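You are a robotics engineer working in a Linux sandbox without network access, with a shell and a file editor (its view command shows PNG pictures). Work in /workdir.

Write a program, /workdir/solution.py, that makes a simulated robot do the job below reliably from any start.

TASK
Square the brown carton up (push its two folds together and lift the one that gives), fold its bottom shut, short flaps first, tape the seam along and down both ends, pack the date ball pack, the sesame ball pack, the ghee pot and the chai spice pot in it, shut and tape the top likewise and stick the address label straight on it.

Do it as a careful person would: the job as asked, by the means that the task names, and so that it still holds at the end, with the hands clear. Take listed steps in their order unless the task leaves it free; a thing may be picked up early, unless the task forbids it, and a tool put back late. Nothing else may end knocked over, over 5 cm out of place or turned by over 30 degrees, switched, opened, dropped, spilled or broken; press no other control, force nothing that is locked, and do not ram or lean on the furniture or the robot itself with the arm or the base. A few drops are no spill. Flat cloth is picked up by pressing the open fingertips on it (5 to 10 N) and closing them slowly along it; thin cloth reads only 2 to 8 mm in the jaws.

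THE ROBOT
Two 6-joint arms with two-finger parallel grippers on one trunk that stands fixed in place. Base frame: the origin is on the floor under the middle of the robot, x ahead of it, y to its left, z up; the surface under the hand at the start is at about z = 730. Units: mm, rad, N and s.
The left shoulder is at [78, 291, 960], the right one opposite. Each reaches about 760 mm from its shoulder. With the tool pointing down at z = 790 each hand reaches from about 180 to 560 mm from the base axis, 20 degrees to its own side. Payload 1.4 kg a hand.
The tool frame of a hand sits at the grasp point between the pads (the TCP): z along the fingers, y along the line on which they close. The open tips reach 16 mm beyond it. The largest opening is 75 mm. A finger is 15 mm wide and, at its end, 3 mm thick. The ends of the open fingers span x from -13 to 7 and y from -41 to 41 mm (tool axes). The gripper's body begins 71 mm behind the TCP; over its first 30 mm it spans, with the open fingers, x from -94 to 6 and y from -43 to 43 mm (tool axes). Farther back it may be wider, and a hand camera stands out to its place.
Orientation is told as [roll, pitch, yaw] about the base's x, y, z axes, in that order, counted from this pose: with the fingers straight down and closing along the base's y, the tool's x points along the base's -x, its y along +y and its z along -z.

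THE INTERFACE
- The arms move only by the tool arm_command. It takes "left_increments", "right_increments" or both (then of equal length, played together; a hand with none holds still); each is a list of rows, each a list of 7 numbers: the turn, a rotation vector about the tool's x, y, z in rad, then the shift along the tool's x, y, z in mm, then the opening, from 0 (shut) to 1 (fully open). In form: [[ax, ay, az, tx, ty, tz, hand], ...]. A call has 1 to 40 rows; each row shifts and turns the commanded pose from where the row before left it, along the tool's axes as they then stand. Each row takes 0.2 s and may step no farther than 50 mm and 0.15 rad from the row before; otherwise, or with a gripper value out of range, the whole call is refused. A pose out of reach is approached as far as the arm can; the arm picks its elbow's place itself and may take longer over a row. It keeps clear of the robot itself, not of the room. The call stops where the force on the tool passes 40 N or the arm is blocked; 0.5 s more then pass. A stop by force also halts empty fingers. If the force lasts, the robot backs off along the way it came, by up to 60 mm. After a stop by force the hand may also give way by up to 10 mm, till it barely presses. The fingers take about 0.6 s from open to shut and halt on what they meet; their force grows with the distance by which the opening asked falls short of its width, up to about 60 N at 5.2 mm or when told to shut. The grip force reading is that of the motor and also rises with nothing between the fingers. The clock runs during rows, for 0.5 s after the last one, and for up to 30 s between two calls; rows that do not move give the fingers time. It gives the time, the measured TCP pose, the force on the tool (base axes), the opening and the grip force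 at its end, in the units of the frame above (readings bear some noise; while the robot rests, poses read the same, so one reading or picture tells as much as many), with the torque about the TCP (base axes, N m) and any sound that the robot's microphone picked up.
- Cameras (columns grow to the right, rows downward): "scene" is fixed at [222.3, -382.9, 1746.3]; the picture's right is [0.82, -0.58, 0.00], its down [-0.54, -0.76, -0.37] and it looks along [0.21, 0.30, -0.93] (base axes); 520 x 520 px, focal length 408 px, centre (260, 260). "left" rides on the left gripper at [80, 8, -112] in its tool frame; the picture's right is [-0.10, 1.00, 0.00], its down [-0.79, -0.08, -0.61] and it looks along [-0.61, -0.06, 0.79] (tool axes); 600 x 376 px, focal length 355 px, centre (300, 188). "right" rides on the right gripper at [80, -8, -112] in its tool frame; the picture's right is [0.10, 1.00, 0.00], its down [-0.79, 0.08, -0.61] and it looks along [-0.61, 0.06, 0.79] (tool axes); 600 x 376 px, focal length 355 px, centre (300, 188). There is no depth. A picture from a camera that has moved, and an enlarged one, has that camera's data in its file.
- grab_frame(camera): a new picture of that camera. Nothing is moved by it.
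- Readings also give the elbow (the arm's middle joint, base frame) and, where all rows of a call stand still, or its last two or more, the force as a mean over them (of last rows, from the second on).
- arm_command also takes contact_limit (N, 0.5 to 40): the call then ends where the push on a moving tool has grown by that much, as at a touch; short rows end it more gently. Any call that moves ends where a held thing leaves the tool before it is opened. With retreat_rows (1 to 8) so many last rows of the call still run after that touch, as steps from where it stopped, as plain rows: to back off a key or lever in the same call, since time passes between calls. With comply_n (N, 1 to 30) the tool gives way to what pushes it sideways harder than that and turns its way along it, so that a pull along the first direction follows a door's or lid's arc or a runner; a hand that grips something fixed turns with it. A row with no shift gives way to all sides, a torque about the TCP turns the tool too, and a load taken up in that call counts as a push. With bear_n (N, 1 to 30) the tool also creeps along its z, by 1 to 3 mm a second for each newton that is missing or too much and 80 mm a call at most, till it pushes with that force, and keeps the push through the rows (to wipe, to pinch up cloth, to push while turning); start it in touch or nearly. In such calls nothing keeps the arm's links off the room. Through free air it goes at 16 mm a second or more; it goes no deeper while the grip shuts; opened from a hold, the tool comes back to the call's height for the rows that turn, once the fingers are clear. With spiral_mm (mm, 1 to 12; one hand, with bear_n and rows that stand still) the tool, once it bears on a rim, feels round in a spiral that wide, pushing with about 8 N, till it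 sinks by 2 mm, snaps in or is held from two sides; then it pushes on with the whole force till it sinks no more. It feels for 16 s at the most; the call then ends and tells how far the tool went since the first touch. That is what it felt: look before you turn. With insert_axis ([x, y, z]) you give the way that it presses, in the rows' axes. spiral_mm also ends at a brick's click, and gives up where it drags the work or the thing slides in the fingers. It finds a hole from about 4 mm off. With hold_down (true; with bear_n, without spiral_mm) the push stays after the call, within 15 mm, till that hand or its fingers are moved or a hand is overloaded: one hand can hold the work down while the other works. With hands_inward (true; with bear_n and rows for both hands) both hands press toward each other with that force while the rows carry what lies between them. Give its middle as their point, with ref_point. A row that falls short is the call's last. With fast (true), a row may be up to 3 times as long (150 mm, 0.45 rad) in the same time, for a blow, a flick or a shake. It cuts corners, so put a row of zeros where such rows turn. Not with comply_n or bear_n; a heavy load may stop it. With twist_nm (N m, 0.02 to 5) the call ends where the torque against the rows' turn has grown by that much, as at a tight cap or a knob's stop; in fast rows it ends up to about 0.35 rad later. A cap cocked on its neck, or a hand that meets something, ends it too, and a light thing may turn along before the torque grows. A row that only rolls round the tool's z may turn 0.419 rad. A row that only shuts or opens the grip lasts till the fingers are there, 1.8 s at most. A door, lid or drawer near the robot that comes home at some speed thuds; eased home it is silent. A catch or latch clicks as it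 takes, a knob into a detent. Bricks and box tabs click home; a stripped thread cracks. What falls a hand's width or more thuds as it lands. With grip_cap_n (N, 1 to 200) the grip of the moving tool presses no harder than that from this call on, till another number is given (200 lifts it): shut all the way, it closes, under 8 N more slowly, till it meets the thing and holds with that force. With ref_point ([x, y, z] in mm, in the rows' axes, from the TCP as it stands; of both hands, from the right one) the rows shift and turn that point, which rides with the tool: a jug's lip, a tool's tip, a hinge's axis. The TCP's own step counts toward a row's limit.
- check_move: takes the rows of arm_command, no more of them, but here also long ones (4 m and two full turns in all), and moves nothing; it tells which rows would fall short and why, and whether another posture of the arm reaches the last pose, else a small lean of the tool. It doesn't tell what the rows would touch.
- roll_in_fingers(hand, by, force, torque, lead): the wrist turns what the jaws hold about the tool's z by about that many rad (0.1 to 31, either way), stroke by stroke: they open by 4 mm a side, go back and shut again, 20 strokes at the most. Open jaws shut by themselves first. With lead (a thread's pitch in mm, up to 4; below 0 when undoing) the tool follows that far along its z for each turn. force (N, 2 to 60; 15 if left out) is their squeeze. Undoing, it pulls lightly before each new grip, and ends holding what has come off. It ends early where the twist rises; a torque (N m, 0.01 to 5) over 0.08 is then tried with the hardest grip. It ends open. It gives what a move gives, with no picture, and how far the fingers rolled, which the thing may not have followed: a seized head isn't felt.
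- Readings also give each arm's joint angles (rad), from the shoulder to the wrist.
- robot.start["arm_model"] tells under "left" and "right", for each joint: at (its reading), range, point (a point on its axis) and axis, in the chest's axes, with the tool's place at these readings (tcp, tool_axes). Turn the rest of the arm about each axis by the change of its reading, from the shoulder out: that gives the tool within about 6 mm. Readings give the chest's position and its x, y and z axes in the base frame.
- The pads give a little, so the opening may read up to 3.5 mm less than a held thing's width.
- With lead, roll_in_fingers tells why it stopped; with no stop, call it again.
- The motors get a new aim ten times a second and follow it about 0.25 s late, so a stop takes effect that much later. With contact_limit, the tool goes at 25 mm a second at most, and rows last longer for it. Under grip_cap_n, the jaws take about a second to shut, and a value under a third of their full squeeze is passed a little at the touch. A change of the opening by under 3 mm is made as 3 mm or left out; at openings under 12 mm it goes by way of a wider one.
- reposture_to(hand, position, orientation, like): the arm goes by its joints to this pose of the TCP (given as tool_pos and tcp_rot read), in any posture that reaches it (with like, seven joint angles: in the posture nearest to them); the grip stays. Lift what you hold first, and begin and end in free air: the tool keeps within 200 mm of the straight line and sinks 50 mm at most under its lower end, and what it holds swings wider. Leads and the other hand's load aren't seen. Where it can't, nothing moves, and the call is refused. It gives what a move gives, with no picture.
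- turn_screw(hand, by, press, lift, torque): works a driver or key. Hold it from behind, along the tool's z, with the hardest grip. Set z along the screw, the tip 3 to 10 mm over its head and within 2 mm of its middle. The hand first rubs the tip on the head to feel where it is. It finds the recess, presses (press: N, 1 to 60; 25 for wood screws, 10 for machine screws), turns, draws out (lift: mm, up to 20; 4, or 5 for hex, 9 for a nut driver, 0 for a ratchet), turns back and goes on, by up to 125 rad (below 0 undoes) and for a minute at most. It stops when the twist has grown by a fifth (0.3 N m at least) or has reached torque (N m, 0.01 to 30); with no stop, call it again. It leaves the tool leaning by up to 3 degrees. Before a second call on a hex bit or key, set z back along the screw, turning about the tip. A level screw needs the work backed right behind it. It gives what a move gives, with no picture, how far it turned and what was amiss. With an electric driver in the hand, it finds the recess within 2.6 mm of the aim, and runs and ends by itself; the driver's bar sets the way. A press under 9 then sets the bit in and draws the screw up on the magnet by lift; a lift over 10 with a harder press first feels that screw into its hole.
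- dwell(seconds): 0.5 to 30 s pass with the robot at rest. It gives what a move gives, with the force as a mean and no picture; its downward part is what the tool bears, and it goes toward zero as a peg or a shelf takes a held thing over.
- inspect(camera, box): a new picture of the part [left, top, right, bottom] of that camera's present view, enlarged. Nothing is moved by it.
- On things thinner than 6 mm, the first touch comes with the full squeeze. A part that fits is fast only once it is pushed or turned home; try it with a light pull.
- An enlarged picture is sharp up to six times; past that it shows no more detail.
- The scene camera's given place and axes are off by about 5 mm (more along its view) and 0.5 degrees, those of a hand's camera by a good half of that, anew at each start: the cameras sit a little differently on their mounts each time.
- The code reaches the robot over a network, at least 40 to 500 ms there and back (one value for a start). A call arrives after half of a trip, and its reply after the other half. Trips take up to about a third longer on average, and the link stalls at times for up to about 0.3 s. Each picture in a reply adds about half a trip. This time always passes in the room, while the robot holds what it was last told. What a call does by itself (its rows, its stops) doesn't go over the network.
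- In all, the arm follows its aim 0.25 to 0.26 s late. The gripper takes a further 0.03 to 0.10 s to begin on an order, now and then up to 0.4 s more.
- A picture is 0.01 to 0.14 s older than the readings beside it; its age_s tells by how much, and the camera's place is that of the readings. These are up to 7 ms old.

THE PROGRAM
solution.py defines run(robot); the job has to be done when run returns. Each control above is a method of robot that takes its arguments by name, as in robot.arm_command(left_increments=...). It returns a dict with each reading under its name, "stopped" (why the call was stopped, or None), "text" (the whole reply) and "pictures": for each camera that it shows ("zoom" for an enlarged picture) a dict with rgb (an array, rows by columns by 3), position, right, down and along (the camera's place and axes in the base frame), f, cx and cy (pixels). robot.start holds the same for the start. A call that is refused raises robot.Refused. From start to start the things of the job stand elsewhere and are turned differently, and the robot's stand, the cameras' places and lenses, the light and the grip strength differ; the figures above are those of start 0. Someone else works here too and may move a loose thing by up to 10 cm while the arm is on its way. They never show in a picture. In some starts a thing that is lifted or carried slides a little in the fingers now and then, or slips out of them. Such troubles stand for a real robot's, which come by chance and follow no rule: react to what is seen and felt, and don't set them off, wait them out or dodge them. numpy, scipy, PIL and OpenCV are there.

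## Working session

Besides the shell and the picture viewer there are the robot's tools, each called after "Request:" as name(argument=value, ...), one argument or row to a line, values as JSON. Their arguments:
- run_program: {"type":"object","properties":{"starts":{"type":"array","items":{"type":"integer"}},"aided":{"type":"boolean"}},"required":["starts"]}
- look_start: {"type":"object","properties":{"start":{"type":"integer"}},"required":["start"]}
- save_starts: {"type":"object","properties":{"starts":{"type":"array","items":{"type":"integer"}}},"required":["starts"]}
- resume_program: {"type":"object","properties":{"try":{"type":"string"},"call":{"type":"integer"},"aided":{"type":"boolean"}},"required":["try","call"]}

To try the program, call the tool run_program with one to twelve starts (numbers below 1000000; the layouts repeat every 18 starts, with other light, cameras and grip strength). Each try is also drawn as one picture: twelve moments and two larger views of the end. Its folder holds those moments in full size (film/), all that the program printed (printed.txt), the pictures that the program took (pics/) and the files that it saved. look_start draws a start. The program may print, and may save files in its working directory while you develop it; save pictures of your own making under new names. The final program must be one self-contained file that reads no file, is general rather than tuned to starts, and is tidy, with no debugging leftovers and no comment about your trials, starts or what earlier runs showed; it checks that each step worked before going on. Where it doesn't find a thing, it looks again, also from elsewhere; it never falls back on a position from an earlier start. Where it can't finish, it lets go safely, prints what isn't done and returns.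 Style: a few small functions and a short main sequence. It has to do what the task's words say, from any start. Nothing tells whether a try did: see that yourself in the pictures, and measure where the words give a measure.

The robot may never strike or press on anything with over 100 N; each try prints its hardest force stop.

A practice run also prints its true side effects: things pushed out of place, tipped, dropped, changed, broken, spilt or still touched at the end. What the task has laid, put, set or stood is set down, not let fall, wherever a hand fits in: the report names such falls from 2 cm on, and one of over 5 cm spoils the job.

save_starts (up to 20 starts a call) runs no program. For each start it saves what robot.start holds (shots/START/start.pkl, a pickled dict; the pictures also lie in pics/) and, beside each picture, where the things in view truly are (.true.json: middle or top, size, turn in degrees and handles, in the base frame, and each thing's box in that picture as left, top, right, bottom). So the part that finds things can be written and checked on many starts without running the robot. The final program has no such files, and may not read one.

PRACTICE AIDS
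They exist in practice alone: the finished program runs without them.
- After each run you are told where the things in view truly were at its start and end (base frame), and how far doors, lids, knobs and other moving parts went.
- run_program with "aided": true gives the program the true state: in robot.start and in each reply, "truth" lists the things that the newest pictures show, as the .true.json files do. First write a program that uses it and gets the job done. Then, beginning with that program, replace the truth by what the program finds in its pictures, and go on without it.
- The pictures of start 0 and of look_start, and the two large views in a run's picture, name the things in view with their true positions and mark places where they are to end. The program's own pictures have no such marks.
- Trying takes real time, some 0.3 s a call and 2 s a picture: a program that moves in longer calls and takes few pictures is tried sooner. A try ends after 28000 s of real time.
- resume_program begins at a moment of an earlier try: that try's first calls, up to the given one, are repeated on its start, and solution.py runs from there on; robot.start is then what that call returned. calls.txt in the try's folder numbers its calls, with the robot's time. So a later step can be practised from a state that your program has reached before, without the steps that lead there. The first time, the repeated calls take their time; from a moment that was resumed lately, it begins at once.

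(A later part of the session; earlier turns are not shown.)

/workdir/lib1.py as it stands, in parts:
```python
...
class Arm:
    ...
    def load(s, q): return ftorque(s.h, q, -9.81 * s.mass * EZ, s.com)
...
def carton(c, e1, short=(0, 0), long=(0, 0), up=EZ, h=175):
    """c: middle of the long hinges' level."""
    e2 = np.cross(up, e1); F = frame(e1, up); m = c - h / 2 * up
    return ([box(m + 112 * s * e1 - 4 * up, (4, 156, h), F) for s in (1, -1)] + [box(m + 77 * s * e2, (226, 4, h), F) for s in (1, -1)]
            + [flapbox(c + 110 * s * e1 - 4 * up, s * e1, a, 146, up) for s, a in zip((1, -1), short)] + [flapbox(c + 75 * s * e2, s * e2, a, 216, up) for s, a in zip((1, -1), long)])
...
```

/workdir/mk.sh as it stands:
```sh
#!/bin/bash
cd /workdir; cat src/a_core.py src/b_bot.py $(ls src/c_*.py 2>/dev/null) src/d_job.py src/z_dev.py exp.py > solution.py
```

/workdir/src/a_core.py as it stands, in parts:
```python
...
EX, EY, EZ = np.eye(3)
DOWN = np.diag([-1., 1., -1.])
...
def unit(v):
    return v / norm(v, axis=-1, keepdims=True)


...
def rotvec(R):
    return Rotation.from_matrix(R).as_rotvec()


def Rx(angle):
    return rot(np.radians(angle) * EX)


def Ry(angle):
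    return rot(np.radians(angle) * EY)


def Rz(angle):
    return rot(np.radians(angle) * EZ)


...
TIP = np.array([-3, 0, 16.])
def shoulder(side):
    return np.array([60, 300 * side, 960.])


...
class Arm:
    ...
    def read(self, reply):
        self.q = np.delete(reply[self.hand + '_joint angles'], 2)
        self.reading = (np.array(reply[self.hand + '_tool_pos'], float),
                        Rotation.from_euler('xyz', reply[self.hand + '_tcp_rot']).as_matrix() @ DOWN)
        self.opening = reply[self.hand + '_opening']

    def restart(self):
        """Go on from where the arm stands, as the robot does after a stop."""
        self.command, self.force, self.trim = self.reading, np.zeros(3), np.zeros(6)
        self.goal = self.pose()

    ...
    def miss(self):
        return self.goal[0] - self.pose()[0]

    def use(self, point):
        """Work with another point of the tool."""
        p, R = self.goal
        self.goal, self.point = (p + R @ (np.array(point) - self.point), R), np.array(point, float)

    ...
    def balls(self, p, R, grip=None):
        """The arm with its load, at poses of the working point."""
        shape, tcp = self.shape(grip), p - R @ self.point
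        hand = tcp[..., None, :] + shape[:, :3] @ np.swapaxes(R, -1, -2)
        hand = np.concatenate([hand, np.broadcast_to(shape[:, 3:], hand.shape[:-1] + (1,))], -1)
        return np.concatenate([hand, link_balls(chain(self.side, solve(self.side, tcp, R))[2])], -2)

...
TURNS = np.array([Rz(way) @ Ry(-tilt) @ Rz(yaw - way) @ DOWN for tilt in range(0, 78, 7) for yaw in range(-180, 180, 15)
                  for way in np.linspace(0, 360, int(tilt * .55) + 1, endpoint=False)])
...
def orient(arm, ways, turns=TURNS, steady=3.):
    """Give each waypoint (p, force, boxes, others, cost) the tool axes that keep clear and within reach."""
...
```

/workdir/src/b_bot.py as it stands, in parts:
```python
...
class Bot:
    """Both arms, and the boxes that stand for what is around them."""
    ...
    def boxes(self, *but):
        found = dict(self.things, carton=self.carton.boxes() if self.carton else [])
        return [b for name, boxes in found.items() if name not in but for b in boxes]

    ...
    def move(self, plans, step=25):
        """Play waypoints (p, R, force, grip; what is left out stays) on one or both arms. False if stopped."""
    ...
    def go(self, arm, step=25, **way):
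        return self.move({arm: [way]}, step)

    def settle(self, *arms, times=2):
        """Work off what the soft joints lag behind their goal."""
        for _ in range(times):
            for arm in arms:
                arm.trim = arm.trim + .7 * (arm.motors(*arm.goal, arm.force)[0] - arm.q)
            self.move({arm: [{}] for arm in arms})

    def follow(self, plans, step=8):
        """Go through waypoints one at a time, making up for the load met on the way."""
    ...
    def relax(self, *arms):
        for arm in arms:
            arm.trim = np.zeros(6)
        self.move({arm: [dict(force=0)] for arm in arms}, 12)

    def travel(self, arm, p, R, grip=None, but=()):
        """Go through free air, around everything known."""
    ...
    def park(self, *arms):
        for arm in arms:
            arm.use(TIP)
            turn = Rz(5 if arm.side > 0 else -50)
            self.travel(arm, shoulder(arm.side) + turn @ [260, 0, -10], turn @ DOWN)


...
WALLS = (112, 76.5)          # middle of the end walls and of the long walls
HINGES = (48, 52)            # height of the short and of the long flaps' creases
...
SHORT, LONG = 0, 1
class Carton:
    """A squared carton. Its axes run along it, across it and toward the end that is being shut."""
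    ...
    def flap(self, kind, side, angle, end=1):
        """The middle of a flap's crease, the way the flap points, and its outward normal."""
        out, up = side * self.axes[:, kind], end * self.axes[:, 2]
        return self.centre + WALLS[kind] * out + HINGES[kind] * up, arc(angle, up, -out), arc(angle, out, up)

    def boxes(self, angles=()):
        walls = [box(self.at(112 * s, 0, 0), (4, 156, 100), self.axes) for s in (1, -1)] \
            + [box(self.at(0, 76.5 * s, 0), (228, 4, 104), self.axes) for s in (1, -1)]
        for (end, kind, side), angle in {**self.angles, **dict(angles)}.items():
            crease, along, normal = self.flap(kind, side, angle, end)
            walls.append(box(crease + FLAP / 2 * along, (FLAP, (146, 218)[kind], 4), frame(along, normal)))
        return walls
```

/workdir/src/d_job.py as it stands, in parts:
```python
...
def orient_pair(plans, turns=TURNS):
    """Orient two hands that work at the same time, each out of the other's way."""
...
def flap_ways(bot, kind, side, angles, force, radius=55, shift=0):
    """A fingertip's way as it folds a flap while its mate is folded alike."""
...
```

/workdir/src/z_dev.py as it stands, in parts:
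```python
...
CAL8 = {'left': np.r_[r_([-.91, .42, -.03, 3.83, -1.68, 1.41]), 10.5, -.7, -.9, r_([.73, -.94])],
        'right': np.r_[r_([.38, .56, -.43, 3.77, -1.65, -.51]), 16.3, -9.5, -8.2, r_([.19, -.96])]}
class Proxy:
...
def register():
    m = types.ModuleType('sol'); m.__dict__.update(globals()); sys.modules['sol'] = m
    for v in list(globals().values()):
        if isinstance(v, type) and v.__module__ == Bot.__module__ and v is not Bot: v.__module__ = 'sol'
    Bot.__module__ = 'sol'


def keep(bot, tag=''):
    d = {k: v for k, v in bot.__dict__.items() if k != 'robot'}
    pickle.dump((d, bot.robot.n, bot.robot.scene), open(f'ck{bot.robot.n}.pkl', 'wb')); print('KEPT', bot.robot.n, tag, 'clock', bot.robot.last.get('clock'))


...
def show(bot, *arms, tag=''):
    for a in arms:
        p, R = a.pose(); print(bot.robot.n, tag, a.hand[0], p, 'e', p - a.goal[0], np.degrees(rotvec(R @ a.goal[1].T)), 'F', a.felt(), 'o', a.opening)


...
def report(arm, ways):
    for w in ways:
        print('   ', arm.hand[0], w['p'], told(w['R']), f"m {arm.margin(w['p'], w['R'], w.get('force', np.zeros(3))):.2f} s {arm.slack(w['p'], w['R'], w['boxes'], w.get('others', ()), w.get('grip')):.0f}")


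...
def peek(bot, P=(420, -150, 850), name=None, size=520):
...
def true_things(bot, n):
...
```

Request:
resume_program(
  try="035_start8",
  call=104,
  aided=true,
)

```text
start 8: the program ran to its end; ended at 237 s after 21 calls; force stops 0; side effects: post carton back bottom is still touched; picture: runs/038_start8/film.png
truly, at the start (base frame, mm): brown carton middle [397.0, -88.0, 732.0], turned -104.0 degrees; date ball pack middle [422.0, 142.0, 761.0], turned -153.0 degrees; brown carton inside top [354.0, -77.0, 808.0], turned -104.0 degrees; sesame ball pack middle [383.0, 217.0, 761.0], turned -153.0 degrees; ghee pot middle [380.0, 322.0, 763.0], turned -153.0 degrees; chai spice pot middle [300.0, 281.0, 761.0], turned -153.0 degrees; address label middle [612.0, 22.0, 805.0], turned -66.0 degrees; order board middle [376.0, 231.0, 736.0], turned -153.0 degrees; brown carton front bottom flap middle [311.0, -66.0, 732.0], turned to 0.0 degrees (shut 90.0, open 0.0); brown carton left bottom flap middle [323.0, -33.0, 738.0], turned to 0.0 degrees (shut 90.0, open 0.0); brown carton left wall middle [405.0, -54.0, 738.0], turned to 2.0 degrees (shut 90.0, open 0.0); brown carton back bottom flap middle [273.0, -211.0, 741.0], turned to 0.0 degrees (shut 90.0, open 0.0); brown carton back wall middle [360.0, -233.0, 741.0], turned to 178.0 degrees (shut 90.0, open 0.0); brown carton left top flap middle [488.0, -75.0, 738.0], turned to 0.0 degrees (shut 90.0, open 0.0); brown carton front top flap middle [483.0, -110.0, 732.0], turned to 0.0 degrees (shut 90.0, open 0.0); brown carton back top flap middle [446.0, -255.0, 741.0], turned to 0.0 degrees (shut 90.0, open 0.0)
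truly, at the end (base frame, mm): brown carton middle [374.0, -161.0, 856.0], turned -76.0 degrees; date ball pack middle [422.0, 142.0, 761.0], turned -153.0 degrees; brown carton inside top [449.0, -142.0, 901.0], turned -76.0 degrees; sesame ball pack middle [383.0, 217.0, 761.0], turned -153.0 degrees; address label middle [612.0, 22.0, 805.0], turned -66.0 degrees; brown carton back bottom flap middle [524.0, -127.0, 945.0], turned to 1.2 degrees (shut 90.0, open 0.0); brown carton front bottom flap middle [375.0, -160.0, 945.0], turned to 1.4 degrees (shut 90.0, open 0.0); brown carton front top flap middle [375.0, -160.0, 768.0], turned to 0.6 degrees (shut 90.0, open 0.0); brown carton right bottom flap middle [468.0, -217.0, 916.0], turned to 70.7 degrees (shut 90.0, open 0.0); brown carton left bottom flap middle [431.0, -70.0, 916.0], turned to 69.9 degrees (shut 90.0, open 0.0); brown carton back wall middle [524.0, -127.0, 856.0], turned to 91.2 degrees (shut 90.0, open 0.0); brown carton right wall middle [476.0, -252.0, 856.0], turned to 88.8 degrees (shut 90.0, open 0.0); brown carton left wall middle [423.0, -35.0, 856.0], turned to 88.8 degrees (shut 90.0, open 0.0); brown carton left top flap middle [423.0, -36.0, 772.0], turned to 1.2 degrees (shut 90.0, open 0.0); brown carton back top flap middle [524.0, -127.0, 768.0], turned to 1.0 degrees (shut 90.0, open 0.0); label feeder middle [636.0, 32.0, 767.0], turned -66.0 degrees
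truly, parts that move: brown carton front bottom flap turns from 90 (shut) to 0 (open) degrees: 0 at the start, -1.4 to 8 on the way, 1.4 at the end; brown carton left bottom flap turns from 90 (shut) to 0 (open) degrees: 0 at the start, 0 to 70.2 on the way, 69.9 at the end; brown carton left wall turns from 90 (shut) to 0 (open) degrees: 2 at the start, 2 to 89.9 on the way, 88.8 at the end; brown carton back bottom flap turns from 90 (shut) to 0 (open) degrees: 0 at the start, -1.5 to 8.2 on the way, 1.2 at the end; brown carton back wall turns from 90 (shut) to 0 (open) degrees: 178 at the start, 90.1 to 178 on the way, 91.2 at the end; brown carton left top flap turns from 90 (shut) to 0 (open) degrees: 0 at the start, 0 to 1.2 on the way, 1.2 at the end; brown carton front top flap turns from 90 (shut) to 0 (open) degrees: 0 at the start, -2.6 to 0.9 on the way, 0.6 at the end; brown carton back top flap turns from 90 (shut) to 0 (open) degrees: 0 at the start, 0 to 1.6 on the way, 1 at the end
963.6] e [-7.8  0.8  0.6] [-0.2  1.5 -0.5] F [-1.5 -1.4 -0.9] o 0.0
110  r [ 362.  -154.2  965.6] e [1.7 0.2 2.6] [-0.1 -0.9  0.1] F [1.6 0.3 0.8] o 0.0
  T 111 a0 C[364, -156, 856] y-80 t88 bB5 bT1 bW91 fB5 fT-0 lB70 lT1 lW89 rB71 rW89
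112  l [ 512.3 -121.4  959.9] e [ 0.1  0.8 -3.2] [-0.3  0.4  0.1] F [-4.7 -1.2 -1.9] o 0.0
112  r [ 367.7 -151.8  963.3] e [-0.1  1.   0.1] [-0.1 -0.3 -0. ] F [ 5.7  1.  -0.7] o 0.0
  T 113 a8 C[365, -159, 856] y-80 t90 bB8 bT1 bW90 fB8 fT0 lB70 lT1 lW90 rB71 rW90
114  l [ 515.1 -118.1  959.2] e [12.3  6.  -2.7] [ 0.8 -1.6  1.8] F [-6.1 -1.6 -2.2] o 0.0
114  r [ 371.5 -152.7  957.2] e [-5.6 -1.8 -4.6] [-0.7  1.1  0.4] F [ 8.1  1.2 -2.5] o 0.0
  T 115 a18 C[369, -159, 856] y-79 t90 bB8 bT1 bW90 fB8 fT-1 lB70 lT1 lW90 rB71 rW90
116  l [ 518.9 -114.5  960.3] e [26.7 11.9  2.2] [ 0.6 -4.2  2.8] F [-8.2 -2.4 -3.5] o 0.0
116  r [ 375.3 -155.2  945.6] e [-12.6  -6.6 -12.5] [-2.2  3.3  0.1] F [12.4  1.9 -5. ] o 0.0
  T 117 a30 C[373, -158, 856] y-77 t90 bB8 bT2 bW90 fB8 fT-3 lB70 lT1 lW90 rB71 rW90
  !! 118 stopped in row 4 (left hand): the arm was blocked; the commanded pose is now the measured one
118  l [ 530.5 -113.1  963.3] e [0. 0. 0.] [0. 0. 0.] F [ 0. -0.  0.] o 0.0
118  r [ 369.9 -161.6  918.6] e [0. 0. 0.] [0. 0. 0.] F [-0.2  0.   0. ] o 0.0
  T 119 a45 C[374, -159, 856] y-77 t90 bB2 bT1 bW91 fB1 fT1 lB70 lT1 lW89 rB71 rW89
  !! 120 stopped in row 15 (left hand): the arm was blocked (hand on something outside); the commanded pose is now the measured one
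120  l [ 532.2 -118.   969.4] e [0. 0. 0.] [0. 0. 0.] F [ 0.1 -0.1 -0.1] o 0.0
120  r [ 369.3 -165.5  900.8] e [0. 0. 0.] [0. 0. 0.] F [ 0.   0.  -0.1] o 0.0
  T 121 a60 C[377, -159, 856] y-76 t90 bB1 bW91 fB1 fT1 lB70 lT1 lW89 rB71 rT-0 rW89
  !! 122 stopped in row 16 (left hand): the arm was blocked; the commanded pose is now the measured one
122  l [ 529.5 -125.   975. ] e [0. 0. 0.] [0. 0. 0.] F [ 0.1 -0.1 -0. ] o 0.0
122  r [ 367.1 -170.4  875.8] e [0. 0. 0.] [0. 0. 0.] F [ 0.1 -0.  -0.1] o 0.0
  T 123 a75 C[376, -160, 856] y-76 t90 bB2 bW91 fB1 fT1 lB70 lT1 lW89 rB71 rT-0 rW89
  !! 124 stopped in row 17 (left hand): the arm was blocked (hand on something outside); the commanded pose is now the measured one
124  l [ 528.7 -131.4  981.2] e [0. 0. 0.] [0. 0. 0.] F [-0.   0.1  0.1] o 0.0
124  r [ 367.5 -172.5  862.1] e [0. 0. 0.] [0. 0. 0.] F [ 0.2 -0.  -0.3] o 0.0
  T 125 a88 C[374, -161, 856] y-76 t90 bB1 bW91 fB1 fT1 lB70 lT1 lW89 rB71 rT-0 rW89
KEPT 125  clock 236.2
```

```bash
cd /workdir
cat >> src/z_dev.py <<'EOF'


def adopt(robot, f, n):
    register(); bot = Bot(Proxy(robot)); x = pickle.load(open('/workdir/runs/' + f, 'rb')); bot.robot.n = n; bot.robot.scene = x[3]
    for a, d in zip(bot.arms, x):
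        a.errors = CAL8[a.hand]; a.restart(); a.command = d['cmd']; a.grip = d['g']
    true_things(bot, 8); return bot


def true_carton(bot, name=None):
    """Set the carton's pose and flap angles from the truth."""
    c = bot.carton; peek(bot, c.centre, name); T = {t['name'][13:]: t for t in bot.robot.truth or [] if t['name'].startswith('brown carton')}
    if not T: return
    A, B = [], []
    for w, (kind, side) in dict(front=(1, -1), back=(1, 1), left=(0, -1), right=(0, 1)).items():
        for e, end in dict(bottom=-1, top=1).items():
            t = T.get(f'{w} {e} flap')
            if t: A.append(np.eye(3)[kind] * side * WALLS[kind] + end * HINGES[kind] * EZ); B.append(t['pivot']); t['a'] = A[-1]
        t = T.get(f'{w} wall' if w != 'front' else '')
        if t: A.append(np.eye(3)[kind] * side * WALLS[kind]); B.append(t['centre'])
    A, B = np.array(A), np.array(B); best = None
    for m in (1, -1):
        R, res = Rotation.align_vectors(B - B.mean(0), (A - A.mean(0)) * [m, 1, 1])
        if best is None or res < best[0] - 1e-6: best = res, R.as_matrix(), m
    res, R, m = best; centre = B.mean(0) - R @ (A.mean(0) * [m, 1, 1])
    S = np.diag(np.sign(np.diag(R.T @ c.axes))); S[1, 1] = S[0, 0] * S[2, 2]
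    print('   carton moved', centre - c.centre, np.degrees(rotvec(R @ S @ c.axes.T)), f'res {res:.1f}')
    c.centre, c.axes = centre, R @ S
    for t in T.values():
        if 'a' in t:
            v = S @ (t['a'] * [m, 1, 1]); kind = int(v[1] != 0); c.angles[int(np.sign(v[2])), kind, int(np.sign(v[kind]))] = t['now']
EOF
cat > exp.py <<'EOF'
def squeeze(bot, kind, sides, A, force, stop=9):
    l, r = bot.arms
    plans = {a: flap_ways(bot, kind, s, A, force) for a, s in zip((l, r), sides)}
    print('cost', orient_pair(plans))
    for a in plans: report(a, plans[a][-1:])
    for a in (r, l): bot.travel(a, plans[a][0]['p'], plans[a][0]['R'], 0)
    bot.settle(l, r)
    for i, t in enumerate(A):
        bot.follow({a: plans[a][i + 1:i + 2] for a in plans})
        lag = sum(a.miss() @ -bot.carton.flap(kind, s, t)[2] for a, s in zip((l, r), sides))
        if lag > stop: print('jam at', t, lag); break
    else: bot.settle(l, r, times=1)
    show(bot, l, r); peek(bot)
    for a in plans: a.trim = np.zeros(6)
    bot.move({a: [dict(p=w['p'], R=w['R'], force=0) for w in plans[a][i::-1]] for a in plans}, 12)
    bot.move({a: [dict(p=a.goal[0] + 40 * EZ)] for a in plans})
    true_carton(bot); keep(bot)
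    return lag <= stop

def run(robot):
    bot = adopt(robot, '035_start8/st104.pkl', 104); l, r = bot.arms
    c = bot.carton = Carton(np.array([440, -137.5, 856.]), Rz(102))
    c.angles.update({(1, SHORT, 1): 70, (1, SHORT, -1): 70})
    true_carton(bot)
    for top in (137, 145, 153, 163):
        squeeze(bot, SHORT, (1, -1), (65, 95, 115, top - 8, top), 4, 30)
        if squeeze(bot, LONG, (-1, 1), (0, 8, 16, 24, 34, 46, 60, 75, 88), 5, 14): break
EOF
./mk.sh; python3 dry.py | head -20
```

```text
cost 2.94623908653328
    l [425.3 -68.2 867.2] tilt 28 az -90 yaw -90 m 0.67 s 4
    r [ 454.7 -206.8  867.2] tilt 35 az 90 yaw 90 m 0.60 s 0
KEPT 117  clock 28
cost 7.657446314551027
    l [ 461.2 -133.   914.9] tilt 49 az -93 yaw -111 m 0.73 s 5
    r [ 418.8 -142.   914.9] tilt 49 az 13 yaw 94 m 0.42 s 6
KEPT 133  clock 55
dry time 12.2 sim 54.6
```

Request:
resume_program(
  try="035_start8",
  call=104,
  aided=true,
)

```text
start 8: the program ran to its end; ended at 383 s after 92 calls; force stops 1, the hardest at 40 N; side effects: none; picture: runs/039_start8/film.png
truly, at the start (base frame, mm): brown carton middle [397.0, -88.0, 732.0], turned -104.0 degrees; date ball pack middle [422.0, 142.0, 761.0], turned -153.0 degrees; brown carton inside top [354.0, -77.0, 808.0], turned -104.0 degrees; sesame ball pack middle [383.0, 217.0, 761.0], turned -153.0 degrees; ghee pot middle [380.0, 322.0, 763.0], turned -153.0 degrees; chai spice pot middle [300.0, 281.0, 761.0], turned -153.0 degrees; address label middle [612.0, 22.0, 805.0], turned -66.0 degrees; order board middle [376.0, 231.0, 736.0], turned -153.0 degrees; brown carton front bottom flap middle [311.0, -66.0, 732.0], turned to 0.0 degrees (shut 90.0, open 0.0); brown carton left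 bottom flap middle [323.0, -33.0, 738.0], turned to 0.0 degrees (shut 90.0, open 0.0); brown carton left wall middle [405.0, -54.0, 738.0], turned to 2.0 degrees (shut 90.0, open 0.0); brown carton back bottom flap middle [273.0, -211.0, 741.0], turned to 0.0 degrees (shut 90.0, open 0.0); brown carton back wall middle [360.0, -233.0, 741.0], turned to 178.0 degrees (shut 90.0, open 0.0); brown carton left top flap middle [488.0, -75.0, 738.0], turned to 0.0 degrees (shut 90.0, open 0.0); brown carton front top flap middle [483.0, -110.0, 732.0], turned to 0.0 degrees (shut 90.0, open 0.0); brown carton back top flap middle [446.0, -255.0, 741.0], turned to 0.0 degrees (shut 90.0, open 0.0)
truly, at the end (base frame, mm): brown carton middle [287.0, -124.0, 856.0], turned -89.0 degrees; date ball pack middle [422.0, 142.0, 761.0], turned -153.0 degrees; sesame ball pack middle [383.0, 217.0, 761.0], turned -153.0 degrees; ghee pot middle [380.0, 322.0, 763.0], turned -153.0 degrees; address label middle [612.0, 22.0, 805.0], turned -66.0 degrees; brown carton front bottom flap middle [309.0, -123.0, 938.0], turned to 35.2 degrees (shut 90.0, open 0.0); brown carton back bottom flap middle [441.0, -126.0, 945.0], turned to -0.7 degrees (shut 90.0, open 0.0); brown carton back wall middle [441.0, -126.0, 856.0], turned to 92.2 degrees (shut 90.0, open 0.0); brown carton right bottom flap middle [367.0, -199.0, 903.0], turned to 90.4 degrees (shut 90.0, open 0.0); brown carton left bottom flap middle [361.0, -51.0, 899.0], turned to 95.8 degrees (shut 90.0, open 0.0); brown carton left wall middle [362.0, -13.0, 856.0], turned to 87.8 degrees (shut 90.0, open 0.0); brown carton right wall middle [366.0, -237.0, 856.0], turned to 87.8 degrees (shut 90.0, open 0.0); brown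 carton back top flap middle [440.0, -126.0, 768.0], turned to 1.0 degrees (shut 90.0, open 0.0); brown carton left top flap middle [362.0, -14.0, 772.0], turned to 1.1 degrees (shut 90.0, open 0.0); label feeder middle [636.0, 32.0, 767.0], turned -66.0 degrees; brown carton front top flap middle [288.0, -124.0, 768.0], turned to 1.0 degrees (shut 90.0, open 0.0)
truly, parts that move: brown carton front bottom flap turns from 90 (shut) to 0 (open) degrees: 0 at the start, -1.4 to 68.1 on the way, 35.2 at the end; brown carton left bottom flap turns from 90 (shut) to 0 (open) degrees: 0 at the start, 0 to 162.5 on the way, 95.8 at the end; brown carton left wall turns from 90 (shut) to 0 (open) degrees: 2 at the start, 2 to 89.3 on the way, 87.8 at the end; brown carton back bottom flap turns from 90 (shut) to 0 (open) degrees: 0 at the start, -1.6 to 14.4 on the way, -0.7 at the end; brown carton back wall turns from 90 (shut) to 0 (open) degrees: 178 at the start, 90.7 to 178 on the way, 92.2 at the end; brown carton left top flap turns from 90 (shut) to 0 (open) degrees: 0 at the start, 0 to 1.2 on the way, 1.1 at the end; brown carton front top flap turns from 90 (shut) to 0 (open) degrees: 0 at the start, -0.2 to 4.5 on the way, 1 at the end; brown carton back top flap turns from 90 (shut) to 0 (open) degrees: 0 at the start, -0.9 to 5.3 on the way, 1 at the end
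0.4  7.9] res 5.9
KEPT 132  clock 249.2
cost 3.48490647391835
    l [389.7 -64.1 861.9] tilt 21 az -60 yaw -60 m 0.74 s 4
    r [ 440.5 -208.1  862. ] tilt 21 az 120 yaw 104 m 0.38 s 3
142  l [387.8 -62.  860.7] e [-1.9  2.2 -1.2] [0.3 0.2 0. ] F [4.  1.9 4.6] o 0.0
142  r [ 441.8 -207.9  860.1] e [ 1.4  0.2 -1.9] [-0.1  0.   0. ] F [ 0.7 -2.   0. ] o 0.0
  T 143  C[336, -162, 856] y-68 t90 bB2 bT1 bW92 fB6 lB157 lT1 lW88 rB150 rT-0 rW88
  T 146  C[325, -145, 856] y-68 t90 bB1 bT0 bW93 fB6 fT1 lB94 lT1 lW87 rB93 rW87
   carton moved [-17.9  16.1   0. ] [0.1 0.3 1.3] res 7.9
KEPT 146  clock 277.4
cost 5.562586874032228
    l [ 417.7 -112.5  915. ] tilt 56 az -105 yaw -80 m 0.51 s 5
    r [ 377.  -127.8  915.1] tilt 49 az 13 yaw 104 m 0.33 s 8
  !! 151 stopped in row 4 (left hand): the force on the tool passed its limit at 40 N (the readings are from after the stop); the commanded pose is now the measured one
jam at 88 18.192734751173298
159  l [ 443.1 -112.7  940.9] e [25.4 -0.2 25.8] [-2.5 -6.5  1.8] F [-2.5 -4.  -6.2] o 0.0
159  r [ 369.7 -135.   906.3] e [-7.3 -7.2 -8.8] [-2.1  2.1 -0.3] F [ 4.9  0.9 -1.7] o 0.0
  T 160  C[369, -121, 856] y-78 t90 bB9 bT5 bW92 fB6 fT0 lB92 lT1 lW88 rB86 rW88
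  T 163  C[374, -119, 856] y-76 t90 bB-0 bT1 bW93 fB6 fT0 lB92 lT1 lW87 rB86 rW87
   carton moved [51.6 16.5 -0. ] [-0.   0.  -7.6] res 7.2
KEPT 163  clock 314.9
cost 4.0065986516391945
    l [430.1 -23.1 857.6] tilt 14 az -90 yaw -75 m 0.39 s 3
    r [ 467.6 -184.   857.2] tilt 14 az 90 yaw 90 m 0.57 s 3
173  l [430.2 -22.4 858.8] e [0.2 0.7 1.1] [ 0.3 -0.3  0.4] F [ 0.9  2.2 -1.2] o 0.0
173  r [ 467.8 -183.6  857.6] e [0.2 0.4 0.4] [ 0.  -0.  -0.2] F [ 0.5 -2.7 -2.6] o 0.0
  T 174  C[375, -117, 856] y-77 t90 bB-0 bT1 bW92 fB6 lB162 lT1 lW88 rB156 rT-0 rW88
  T 177  C[375, -117, 856] y-77 t90 bB-0 bW92 fB6 fT0 lB96 lT1 lW88 rB91 rT-0 rW88
   carton moved [1.6 1.2 0. ] [-0.1  0.1 -1. ] res 5.9
KEPT 177  clock 339.9
cost 7.380150612473171
    l [471.9 -97.8 915. ] tilt 56 az -93 yaw -1 m 0.55 s 8
    r [ 429.4 -106.9  915.1] tilt 56 az 12 yaw 104 m 0.40 s 8
192  l [472.4 -97.3 915.3] e [0.5 0.5 0.3] [0.1 0.2 0.3] F [ 0.9 -0.4  1.3] o 0.0
192  r [ 432.4 -103.2  920.9] e [2.9 3.7 5.7] [ 1.7 -1.2 -0.4] F [ 2.6 -0.6 -5.4] o 0.0
  T 193  C[285, -123, 856] y-89 t90 bB-1 bT0 bW93 fB68 fT2 lB96 lT1 lW87 rB90 rW87
  T 196  C[287, -124, 856] y-89 t90 bB-1 bT1 bW92 fB35 lB96 lT1 lW88 rB90 rW88
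   carton moved [-86.4 -22.8  -0.2] [  0.1  -0.4 -11.7] res 5.6
KEPT 196  clock 382.7
```

```bash
cd /workdir; head -32 runs/039_start8/printed.txt | cut -c1-170
```

```text
  T 105  C[365, -152, 856] y-78 t90 bB-2 bW92 fB-1 fT-0 lB70 lT1 lW88 rB71 rT-0 rW88
   carton moved [ 1.  -0.8  0.2] [ 0.   0.2 -0.6] res 6.4
cost 2.8405950535812594
    l [427.  -68.9 867.4] tilt 21 az -60 yaw -60 m 0.63 s 4
    r [ 455.1 -207.8  867.3] tilt 28 az 68 yaw 42 m 0.85 s 0
115  l [425.4 -67.5 867.6] e [-1.6  1.4  0.1] [ 0.1  0.3 -0. ] F [ 0.7  1.9 -2.4] o 0.0
115  r [ 456.1 -207.9  866.2] e [ 1.  -0.1 -1. ] [ 0.5 -0.1  0.1] F [ 0.9 -0.8 -3. ] o 0.0
  T 116  C[365, -152, 856] y-78 t90 bB-2 bW92 fB-1 fT0 lB148 lT1 lW88 rB138 rT-0 rW88
  T 119  C[365, -152, 856] y-78 t90 bB-2 bW92 fB-1 fT0 lB83 lT1 lW88 rB79 rT-0 rW88
   carton moved [-0.5  0.   0. ] [ 0.  -0.   0.1] res 6.3
KEPT 119  clock 214.9
cost 7.448509887007524
    l [ 461.9 -134.   915. ] tilt 56 az -93 yaw -1 m 0.59 s 8
    r [ 419.4 -142.7  915.1] tilt 49 az 13 yaw 104 m 0.38 s 8
jam at 24 15.149084543840267
128  l [ 512.5 -120.5  953.9] e [14.2  6.1 -6.4] [ 0.9 -2.2  2.5] F [-7.1 -1.4 -2.6] o 0.0
128  r [ 376.2 -155.5  952.3] e [-7.1 -5.3 -8.4] [-1.1  1.7 -0.1] F [ 8.1  2.2 -2.3] o 0.0
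  T 129  C[362, -154, 856] y-76 t90 bB11 bT4 bW91 fB18 fT0 lB83 lT1 lW89 rB79 rW89
  T 132  C[342, -160, 856] y-70 t90 bB2 bT1 bW92 fB6 lB83 lT1 lW88 rB79 rT-0 rW88
   carton moved [-25.3   2.2  -0. ] [-0.  -0.4  7.9] res 5.9
KEPT 132  clock 249.2
cost 3.48490647391835
    l [389.7 -64.1 861.9] tilt 21 az -60 yaw -60 m 0.74 s 4
    r [ 440.5 -208.1  862. ] tilt 21 az 120 yaw 104 m 0.38 s 3
142  l [387.8 -62.  860.7] e [-1.9  2.2 -1.2] [0.3 0.2 0. ] F [4.  1.9 4.6] o 0.0
142  r [ 441.8 -207.9  860.1] e [ 1.4  0.2 -1.9] [-0.1  0.   0. ] F [ 0.7 -2.   0. ] o 0.0
  T 143  C[336, -162, 856] y-68 t90 bB2 bT1 bW92 fB6 lB157 lT1 lW88 rB150 rT-0 rW88
  T 146  C[325, -145, 856] y-68 t90 bB1 bT0 bW93 fB6 fT1 lB94 lT1 lW87 rB93 rW87
   carton moved [-17.9  16.1   0. ] [0.1 0.3 1.3] res 7.9
KEPT 146  clock 277.4
cost 5.562586874032228
    l [ 417.7 -112.5  915. ] tilt 56 az -105 yaw -80 m 0.51 s 5
```

View /workdir/runs/039_start8/film.png

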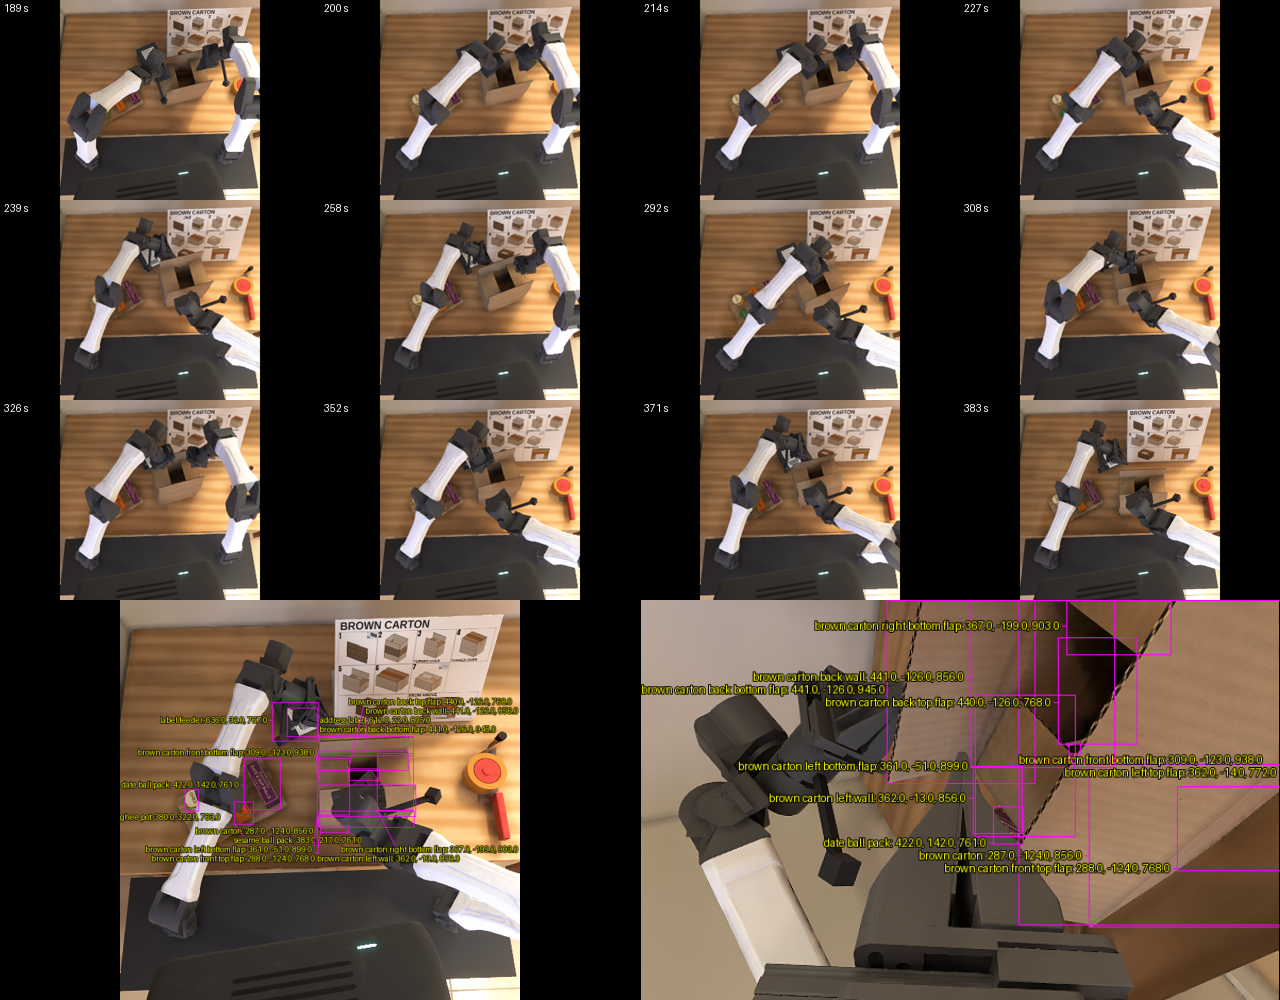

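```bash
cd /workdir
cat > src/d_job.py <<'EOF'


# ---------------------------------------------------------------- folding

def finger(side, opening):
    return TIP + [0, side * (opening / 2 + 1.5), 0]


def orient_pair(plans, turns=(TURNS, TURNS)):
    """Orient two hands that work at the same time, each out of the other's way."""
    first, second = plans
    for way, mate in zip(plans[first], plans[second]):
        home = unit(unit((shoulder(second.side) - mate['p']) * [1, 1, 0]) + EZ)
        way['others'] = [(*(mate['p'] + d * home), d / 4 - 15) for d in (30, 70, 120, 180)]
    for i, (arm, other) in enumerate(((first, second), (second, first), (first, second))):
        cost = orient(arm, plans[arm], turns[i % 2])
        for way, mate in zip(plans[other], plans[arm]):
            way['others'] = arm.balls(mate['p'], mate['R'], mate.get('grip'))
    return cost


def flap_way(bot, kind, side, angle, radius, force=0, shift=0, off=5, grip=0, both=False):
    """A fingertip on a flap's outer face."""
    carton = bot.carton
    crease, along, normal = carton.flap(kind, side, angle)
    folded = {(1, kind, s): angle for s in ((1, -1) if both else (side,))}
    return dict(p=crease + radius * along + shift * carton.axes[:, 1 - kind] + off * normal, force=-force * normal,
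                grip=grip, boxes=bot.boxes('carton') + carton.boxes(folded))


def straddle(carton, side, lean=0):
    """Tool axes whose fingers close across the carton, the +y finger toward one long wall."""
    return np.array([carton.axes @ Rz(90 - 90 * side + yaw) @ Rx(-lean) @ Ry(-tilt) @ DOWN
                     for tilt in range(-30, 66, 5) for yaw in (0,)])


def fold_short_flaps(bot, start):
    """Fold both at once; a crease springs back, so they go far beyond level."""
    plans = {}
    for arm, end in ((bot.left, 135), (bot.right, 163)):
        arm.use(TIP)
        angles = [start, *np.linspace(start, 120, 6), (120 + end) / 2, end]
        plans[arm] = [flap_way(bot, SHORT, arm.side, a, 55, min(2 * i, 4), off=5 if i else 24, both=True)
                      for i, a in enumerate(angles)]
    orient_pair(plans)
    for arm, ways in plans.items():
        bot.travel(arm, ways[0]['p'], ways[0]['R'], 0)
    bot.settle(*plans)
    bot.follow({arm: ways[1:] + [{}] for arm, ways in plans.items()})
    bot.relax(*plans)
    bot.move({arm: [dict(way, force=0) for way in ways[:3:-1]] for arm, ways in plans.items()}, 12)
    bot.move({arm: [dict(p=arm.goal[0] - 50 * arm.goal[1][:, 2])] for arm in plans})
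    bot.carton.angles.update({(1, SHORT, 1): 77, (1, SHORT, -1): 92})


def fold_long_flaps(bot):
    """Each is folded while the other hand backs the opposite wall. The left hand ends holding both down."""
    carton, (left, right) = bot.carton, bot.arms
    across = carton.axes[:, 1]
    left.use(finger(-1, 62))
    brace = [flap_way(bot, SHORT, 1, a, 35, f, -15, off, 62 / 75) for a, f, off in ((77, 0, 30), (80, 0, 4), (105, 5, 3))]
    orient(left, brace, straddle(carton, -1)); report(left, brace)
    R = brace[0]['R']
    bot.park(right)
    bot.travel(left, brace[0]['p'] - 75 * R[:, 2] - 8 * across, R, 62 / 75)
    bot.go(left, p=brace[0]['p'] - 8 * across)
    bot.settle(left, times=1)
    bot.follow({left: brace[1:]})
    carton.angles[1, SHORT, 1] = 100
    show(bot, left); peek(bot, name='brace')

    right.use(finger(-1, 66))
    angles = (0, 0, 8, 18, 30, 45, 60, 75, 88)
    near = [dict(flap_way(bot, LONG, 1, a, 57, min(3 * i, 7), 62, 4 if i else 22, 66 / 75), others=bot.other(right))
            for i, a in enumerate(angles)]
    orient(right, near, straddle(carton, 1, 20)); report(right, near)
    bot.travel(right, near[0]['p'], near[0]['R'], 66 / 75)
    bot.settle(right)
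    for way, a in zip(near[1:], angles[1:]):
        bot.follow({right: [way], left: [dict(force=brace[-1]['force'] - (way['force'] @ across) * across)]})
        show(bot, left, right); peek(bot, name=f'n{a}')
    carton.angles[1, LONG, 1] = 88
    keep(bot)
EOF
cat > exp.py <<'EOF'
def run(robot):
    bot = adopt(robot, '035_start8/st104.pkl', 104); l, r = bot.arms
    c = bot.carton = Carton(np.array([440, -137.5, 856.]), Rz(102))
    c.angles.update({(1, SHORT, 1): 70, (1, SHORT, -1): 70})
    true_carton(bot)
    fold_short_flaps(bot, 60); true_carton(bot); keep(bot)
    fold_long_flaps(bot)
EOF
./mk.sh; python3 dry.py | head -30
```

```text
KEPT 121  clock 37
    l [437.1 -51.6 941.1] tilt 55 az -78 yaw -78 m 0.73 s -7
    l [438.4 -57.9 914. ] tilt 55 az -78 yaw -78 m 0.74 s -10
    l [438.6 -58.7 897.8] tilt 55 az -78 yaw -78 m 0.75 s -10
    r [330.8 -97.3 965. ] tilt 21 az 26 yaw 104 m 0.66 s 25
    r [348.4 -93.6 965. ] tilt 21 az 26 yaw 104 m 0.68 s 7
    r [356.2 -91.9 965. ] tilt 21 az 26 yaw 104 m 0.69 s 8
    r [365.8 -89.9 963.4] tilt 21 az 26 yaw 104 m 0.70 s 8
    r [376.8 -87.6 959.4] tilt 21 az 26 yaw 104 m 0.71 s 9
    r [388.9 -85.  951.1] tilt 21 az 26 yaw 104 m 0.75 s 9
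    r [398.6 -82.9 940. ] tilt 21 az 26 yaw 104 m 0.79 s 9
    r [405.1 -81.5 926.6] tilt 21 az 26 yaw 104 m 0.81 s 3
    r [407.9 -80.9 914. ] tilt 21 az 26 yaw 104 m 0.82 s 0
KEPT 138  clock 72
dry time 8.7 sim 71.60000000000001
```

```bash
cd /workdir; python3 - <<'EOF'
s=open('src/d_job.py').read()
s=s.replace('''def straddle(carton, side, lean=0):
    """Tool axes whose fingers close across the carton, the +y finger toward one long wall."""
    return np.array([carton.axes @ Rz(90 - 90 * side + yaw) @ Rx(-lean) @ Ry(-tilt) @ DOWN
                     for tilt in range(-30, 66, 5) for yaw in (0,)])
''','''def straddle(carton, side, tilts, lean=0):
    """Tool axes whose fingers close across the carton, the +y finger toward one long wall."""
    return np.array([carton.axes @ Rz(90 - 90 * side) @ Rx(-lean) @ Ry(-tilt) @ DOWN for tilt in tilts])
''')
s=s.replace('''    brace = [flap_way(bot, SHORT, 1, a, 35, f, -15, off, 62 / 75) for a, f, off in ((77, 0, 30), (80, 0, 4), (105, 5, 3))]
    orient(left, brace, straddle(carton, -1))''','''    brace = [dict(flap_way(bot, SHORT, 1, a, 35, f, -15, off, 62 / 75), boxes=bot.boxes('carton'))
             for a, f, off in ((77, 0, 30), (80, 0, 4), (105, 5, 3))]
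    orient(left, brace, straddle(carton, -1, range(30, 65, 5)))''')
s=s.replace("straddle(carton, 1, 20)","straddle(carton, 1, range(-30, 45, 5), 20)")
open('src/d_job.py','w').write(s)
EOF
./mk.sh; python3 dry.py | head -4
```

```text
KEPT 121  clock 37
    l [437.1 -51.6 941.1] tilt 30 az -78 yaw -78 m 0.53 s 118
    l [438.4 -57.9 914. ] tilt 30 az -78 yaw -78 m 0.64 s 117
    l [438.6 -58.7 897.8] tilt 30 az -78 yaw -78 m 0.65 s 108
```

Request:
resume_program(
  try="035_start8",
  call=104,
  aided=true,
)

```text
start 8: the program ran to its end; ended at 258 s after 44 calls; force stops 0; side effects: post carton left bottom is still touched; post carton front bottom is still touched; post carton back bottom is still touched; picture: runs/040_start8/film.png
truly, at the start (base frame, mm): brown carton middle [397.0, -88.0, 732.0], turned -104.0 degrees; date ball pack middle [422.0, 142.0, 761.0], turned -153.0 degrees; brown carton inside top [354.0, -77.0, 808.0], turned -104.0 degrees; sesame ball pack middle [383.0, 217.0, 761.0], turned -153.0 degrees; ghee pot middle [380.0, 322.0, 763.0], turned -153.0 degrees; chai spice pot middle [300.0, 281.0, 761.0], turned -153.0 degrees; address label middle [612.0, 22.0, 805.0], turned -66.0 degrees; order board middle [376.0, 231.0, 736.0], turned -153.0 degrees; brown carton front bottom flap middle [311.0, -66.0, 732.0], turned to 0.0 degrees (shut 90.0, open 0.0); brown carton left bottom flap middle [323.0, -33.0, 738.0], turned to 0.0 degrees (shut 90.0, open 0.0); brown carton left wall middle [405.0, -54.0, 738.0], turned to 2.0 degrees (shut 90.0, open 0.0); brown carton back bottom flap middle [273.0, -211.0, 741.0], turned to 0.0 degrees (shut 90.0, open 0.0); brown carton back wall middle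 [360.0, -233.0, 741.0], turned to 178.0 degrees (shut 90.0, open 0.0); brown carton left top flap middle [488.0, -75.0, 738.0], turned to 0.0 degrees (shut 90.0, open 0.0); brown carton front top flap middle [483.0, -110.0, 732.0], turned to 0.0 degrees (shut 90.0, open 0.0); brown carton back top flap middle [446.0, -255.0, 741.0], turned to 0.0 degrees (shut 90.0, open 0.0)
truly, at the end (base frame, mm): brown carton middle [365.0, -152.0, 856.0], turned -78.0 degrees; date ball pack middle [422.0, 142.0, 761.0], turned -153.0 degrees; sesame ball pack middle [383.0, 217.0, 761.0], turned -153.0 degrees; ghee pot middle [380.0, 322.0, 763.0], turned -153.0 degrees; chai spice pot middle [300.0, 281.0, 761.0], turned -153.0 degrees; address label middle [612.0, 22.0, 805.0], turned -66.0 degrees; brown carton left bottom flap middle [423.0, -64.0, 889.0], turned to 111.6 degrees (shut 90.0, open 0.0); brown carton front bottom flap middle [402.0, -143.0, 909.0], turned to 86.7 degrees (shut 90.0, open 0.0); brown carton left wall middle [417.0, -29.0, 856.0], turned to 87.4 degrees (shut 90.0, open 0.0); brown carton back bottom flap middle [519.0, -124.0, 945.0], turned to -4.8 degrees (shut 90.0, open 0.0); brown carton back wall middle [516.0, -125.0, 856.0], turned to 92.6 degrees (shut 90.0, open 0.0); brown carton right bottom flap middle [458.0, -210.0, 902.0], turned to 91.9 degrees (shut 90.0, open 0.0); brown carton left top flap middle [417.0, -30.0, 771.0], turned to 1.1 degrees (shut 90.0, open 0.0); brown carton front top flap middle [366.0, -151.0, 768.0], turned to 1.7 degrees (shut 90.0, open 0.0); brown carton back top flap middle [516.0, -125.0, 768.0], turned to 0.3 degrees (shut 90.0, open 0.0); brown carton right wall middle [465.0, -248.0, 856.0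], turned to 87.4 degrees (shut 90.0, open 0.0)
truly, parts that move: brown carton front bottom flap turns from 90 (shut) to 0 (open) degrees: 0 at the start, -1.4 to 86.7 on the way, 86.7 at the end; brown carton left bottom flap turns from 90 (shut) to 0 (open) degrees: 0 at the start, 0 to 147 on the way, 111.6 at the end; brown carton left wall turns from 90 (shut) to 0 (open) degrees: 2 at the start, 2 to 87.8 on the way, 87.4 at the end; brown carton back bottom flap turns from 90 (shut) to 0 (open) degrees: 0 at the start, -4.8 to 1.6 on the way, -4.8 at the end; brown carton back wall turns from 90 (shut) to 0 (open) degrees: 178 at the start, 92.2 to 178 on the way, 92.6 at the end; brown carton left top flap turns from 90 (shut) to 0 (open) degrees: 0 at the start, 0 to 1.2 on the way, 1.1 at the end; brown carton front top flap turns from 90 (shut) to 0 (open) degrees: 0 at the start, -0.6 to 1.7 on the way, 1.7 at the end; brown carton back top flap turns from 90 (shut) to 0 (open) degrees: 0 at the start, 0 to 2.7 on the way, 0.3 at the end
 104 m 0.68 s 8
    r [367.6 -90.5 963.9] tilt 20 az 27 yaw 104 m 0.69 s 8
    r [378.6 -88.1 959.8] tilt 20 az 27 yaw 104 m 0.71 s 9
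    r [390.7 -85.5 951.5] tilt 20 az 27 yaw 104 m 0.74 s 9
    r [400.3 -83.5 940.3] tilt 20 az 27 yaw 104 m 0.78 s 8
    r [406.8 -82.1 926.9] tilt 20 az 27 yaw 104 m 0.81 s 2
    r [409.5 -81.5 914.3] tilt 20 az 27 yaw 104 m 0.82 s 0
133  l [437.  -58.2 903.1] e [-3.2  1.   5.1] [ 0.5 -0.2 -0.1] F [-2.4 -1.5 -7.4] o 62.8
133  r [354.5 -93.9 968.4] e [4.3 0.3 2.9] [ 0.2 -1.5 -0.3] F [ 2.5  0.9 -0.7] o 65.9
  T 134 n0 C[366, -151, 856] y-78 t90 bB2 bT1 bW93 fB6 fT1 lB109 lT1 lW87 rB92 rW87
135  l [436.9 -59.5 902.5] e [-3.3 -0.3  4.4] [ 0.3 -0.1  0.1] F [-5.2 -2.3 -7.8] o 62.8
135  r [362.4 -92.1 967.5] e [4.4 0.4 2. ] [ 0.3 -0.8 -0.2] F [ 4.5  1.2 -0.6] o 65.5
  T 136 n8 C[366, -151, 856] y-78 t90 bB2 bT1 bW93 fB13 fT1 lB109 lT1 lW87 rB92 rW87
137  l [437.1 -59.7 902.3] e [-3.1 -0.5  4.3] [ 0.2 -0.2  0. ] F [-5.9 -2.8 -8.2] o 62.8
137  r [368.6 -91.3 965.5] e [ 1.  -0.8  1.6] [ 0.3 -0.5 -0.2] F [ 5.5  1.4 -2.3] o 65.5
  T 138 n18 C[366, -151, 857] y-78 t90 bB1 bT1 bW93 fB18 fT1 lB109 lT1 lW87 rB92 rW87
139  l [438.5 -59.3 902.5] e [-1.7 -0.1  4.5] [0.  0.3 0.1] F [-4.8 -3.4 -9.1] o 62.8
139  r [381.  -87.8 959.4] e [ 2.5  0.3 -0.4] [-0.  -0.  -0.2] F [ 4.2  1.3 -2.6] o 65.9
  T 140 n30 C[367, -151, 857] y-78 t90 bB1 bT2 bW93 fB30 fT-0 lB108 lT1 lW87 rB92 rW87
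141  l [440.  -58.8 902.2] e [-0.2  0.4  4.1] [-0.1  0.3  0.1] F [ -3.2  -3.8 -10.1] o 62.8
141  r [390.1 -84.9 954. ] e [-0.6  0.7  2.5] [ 0.1 -0.3  0.5] F [ 4.   1.1 -5.4] o 65.9
  T 142 n45 C[368, -151, 856] y-78 t90 bB1 bT3 bW93 fB40 fT-0 lB108 lT1 lW87 rB92 rW87
143  l [440.3 -60.  902.1] e [ 0.2 -0.8  4. ] [-0.6 -0.   0. ] F [ -1.6  -3.5 -10.8] o 62.4
143  r [401.7 -81.5 941.7] e [1.3 2.  1.4] [ 0.3 -0.3  0.1] F [ 2.4  0.8 -6.4] o 66.3
  T 144 n60 C[368, -151, 856] y-78 t90 bB1 bT3 bW93 fB56 fT-1 lB107 lT1 lW87 rB92 rW87
145  l [441.7 -59.6 900.9] e [ 1.5 -0.4  2.8] [-0.5 -0.4  0.1] F [  0.   -3.2 -11.2] o 62.4
145  r [406.8 -80.2 926.1] e [ 0.   1.9 -0.8] [-0.1 -0.   0.1] F [ 0.6  0.5 -7.1] o 66.3
  T 146 n75 C[366, -151, 856] y-78 t90 bB-1 bT2 bW93 fB71 fT0 lB108 lT1 lW87 rB92 rW87
147  l [446.6 -55.6 901.1] e [6.4 3.6 3. ] [-0.2 -0.9  0.6] F [  1.4  -3.6 -12.3] o 62.4
147  r [407.6 -78.4 910.6] e [-1.9  3.1 -3.7] [0.5 0.5 0.6] F [-1.6 -0.6 -6.2] o 66.3
  T 148 n88 C[365, -152, 856] y-78 t90 bB-5 bT0 bW93 fB87 fT2 lB112 lT1 lW87 rB92 rW87
KEPT 148  clock 257.8
```

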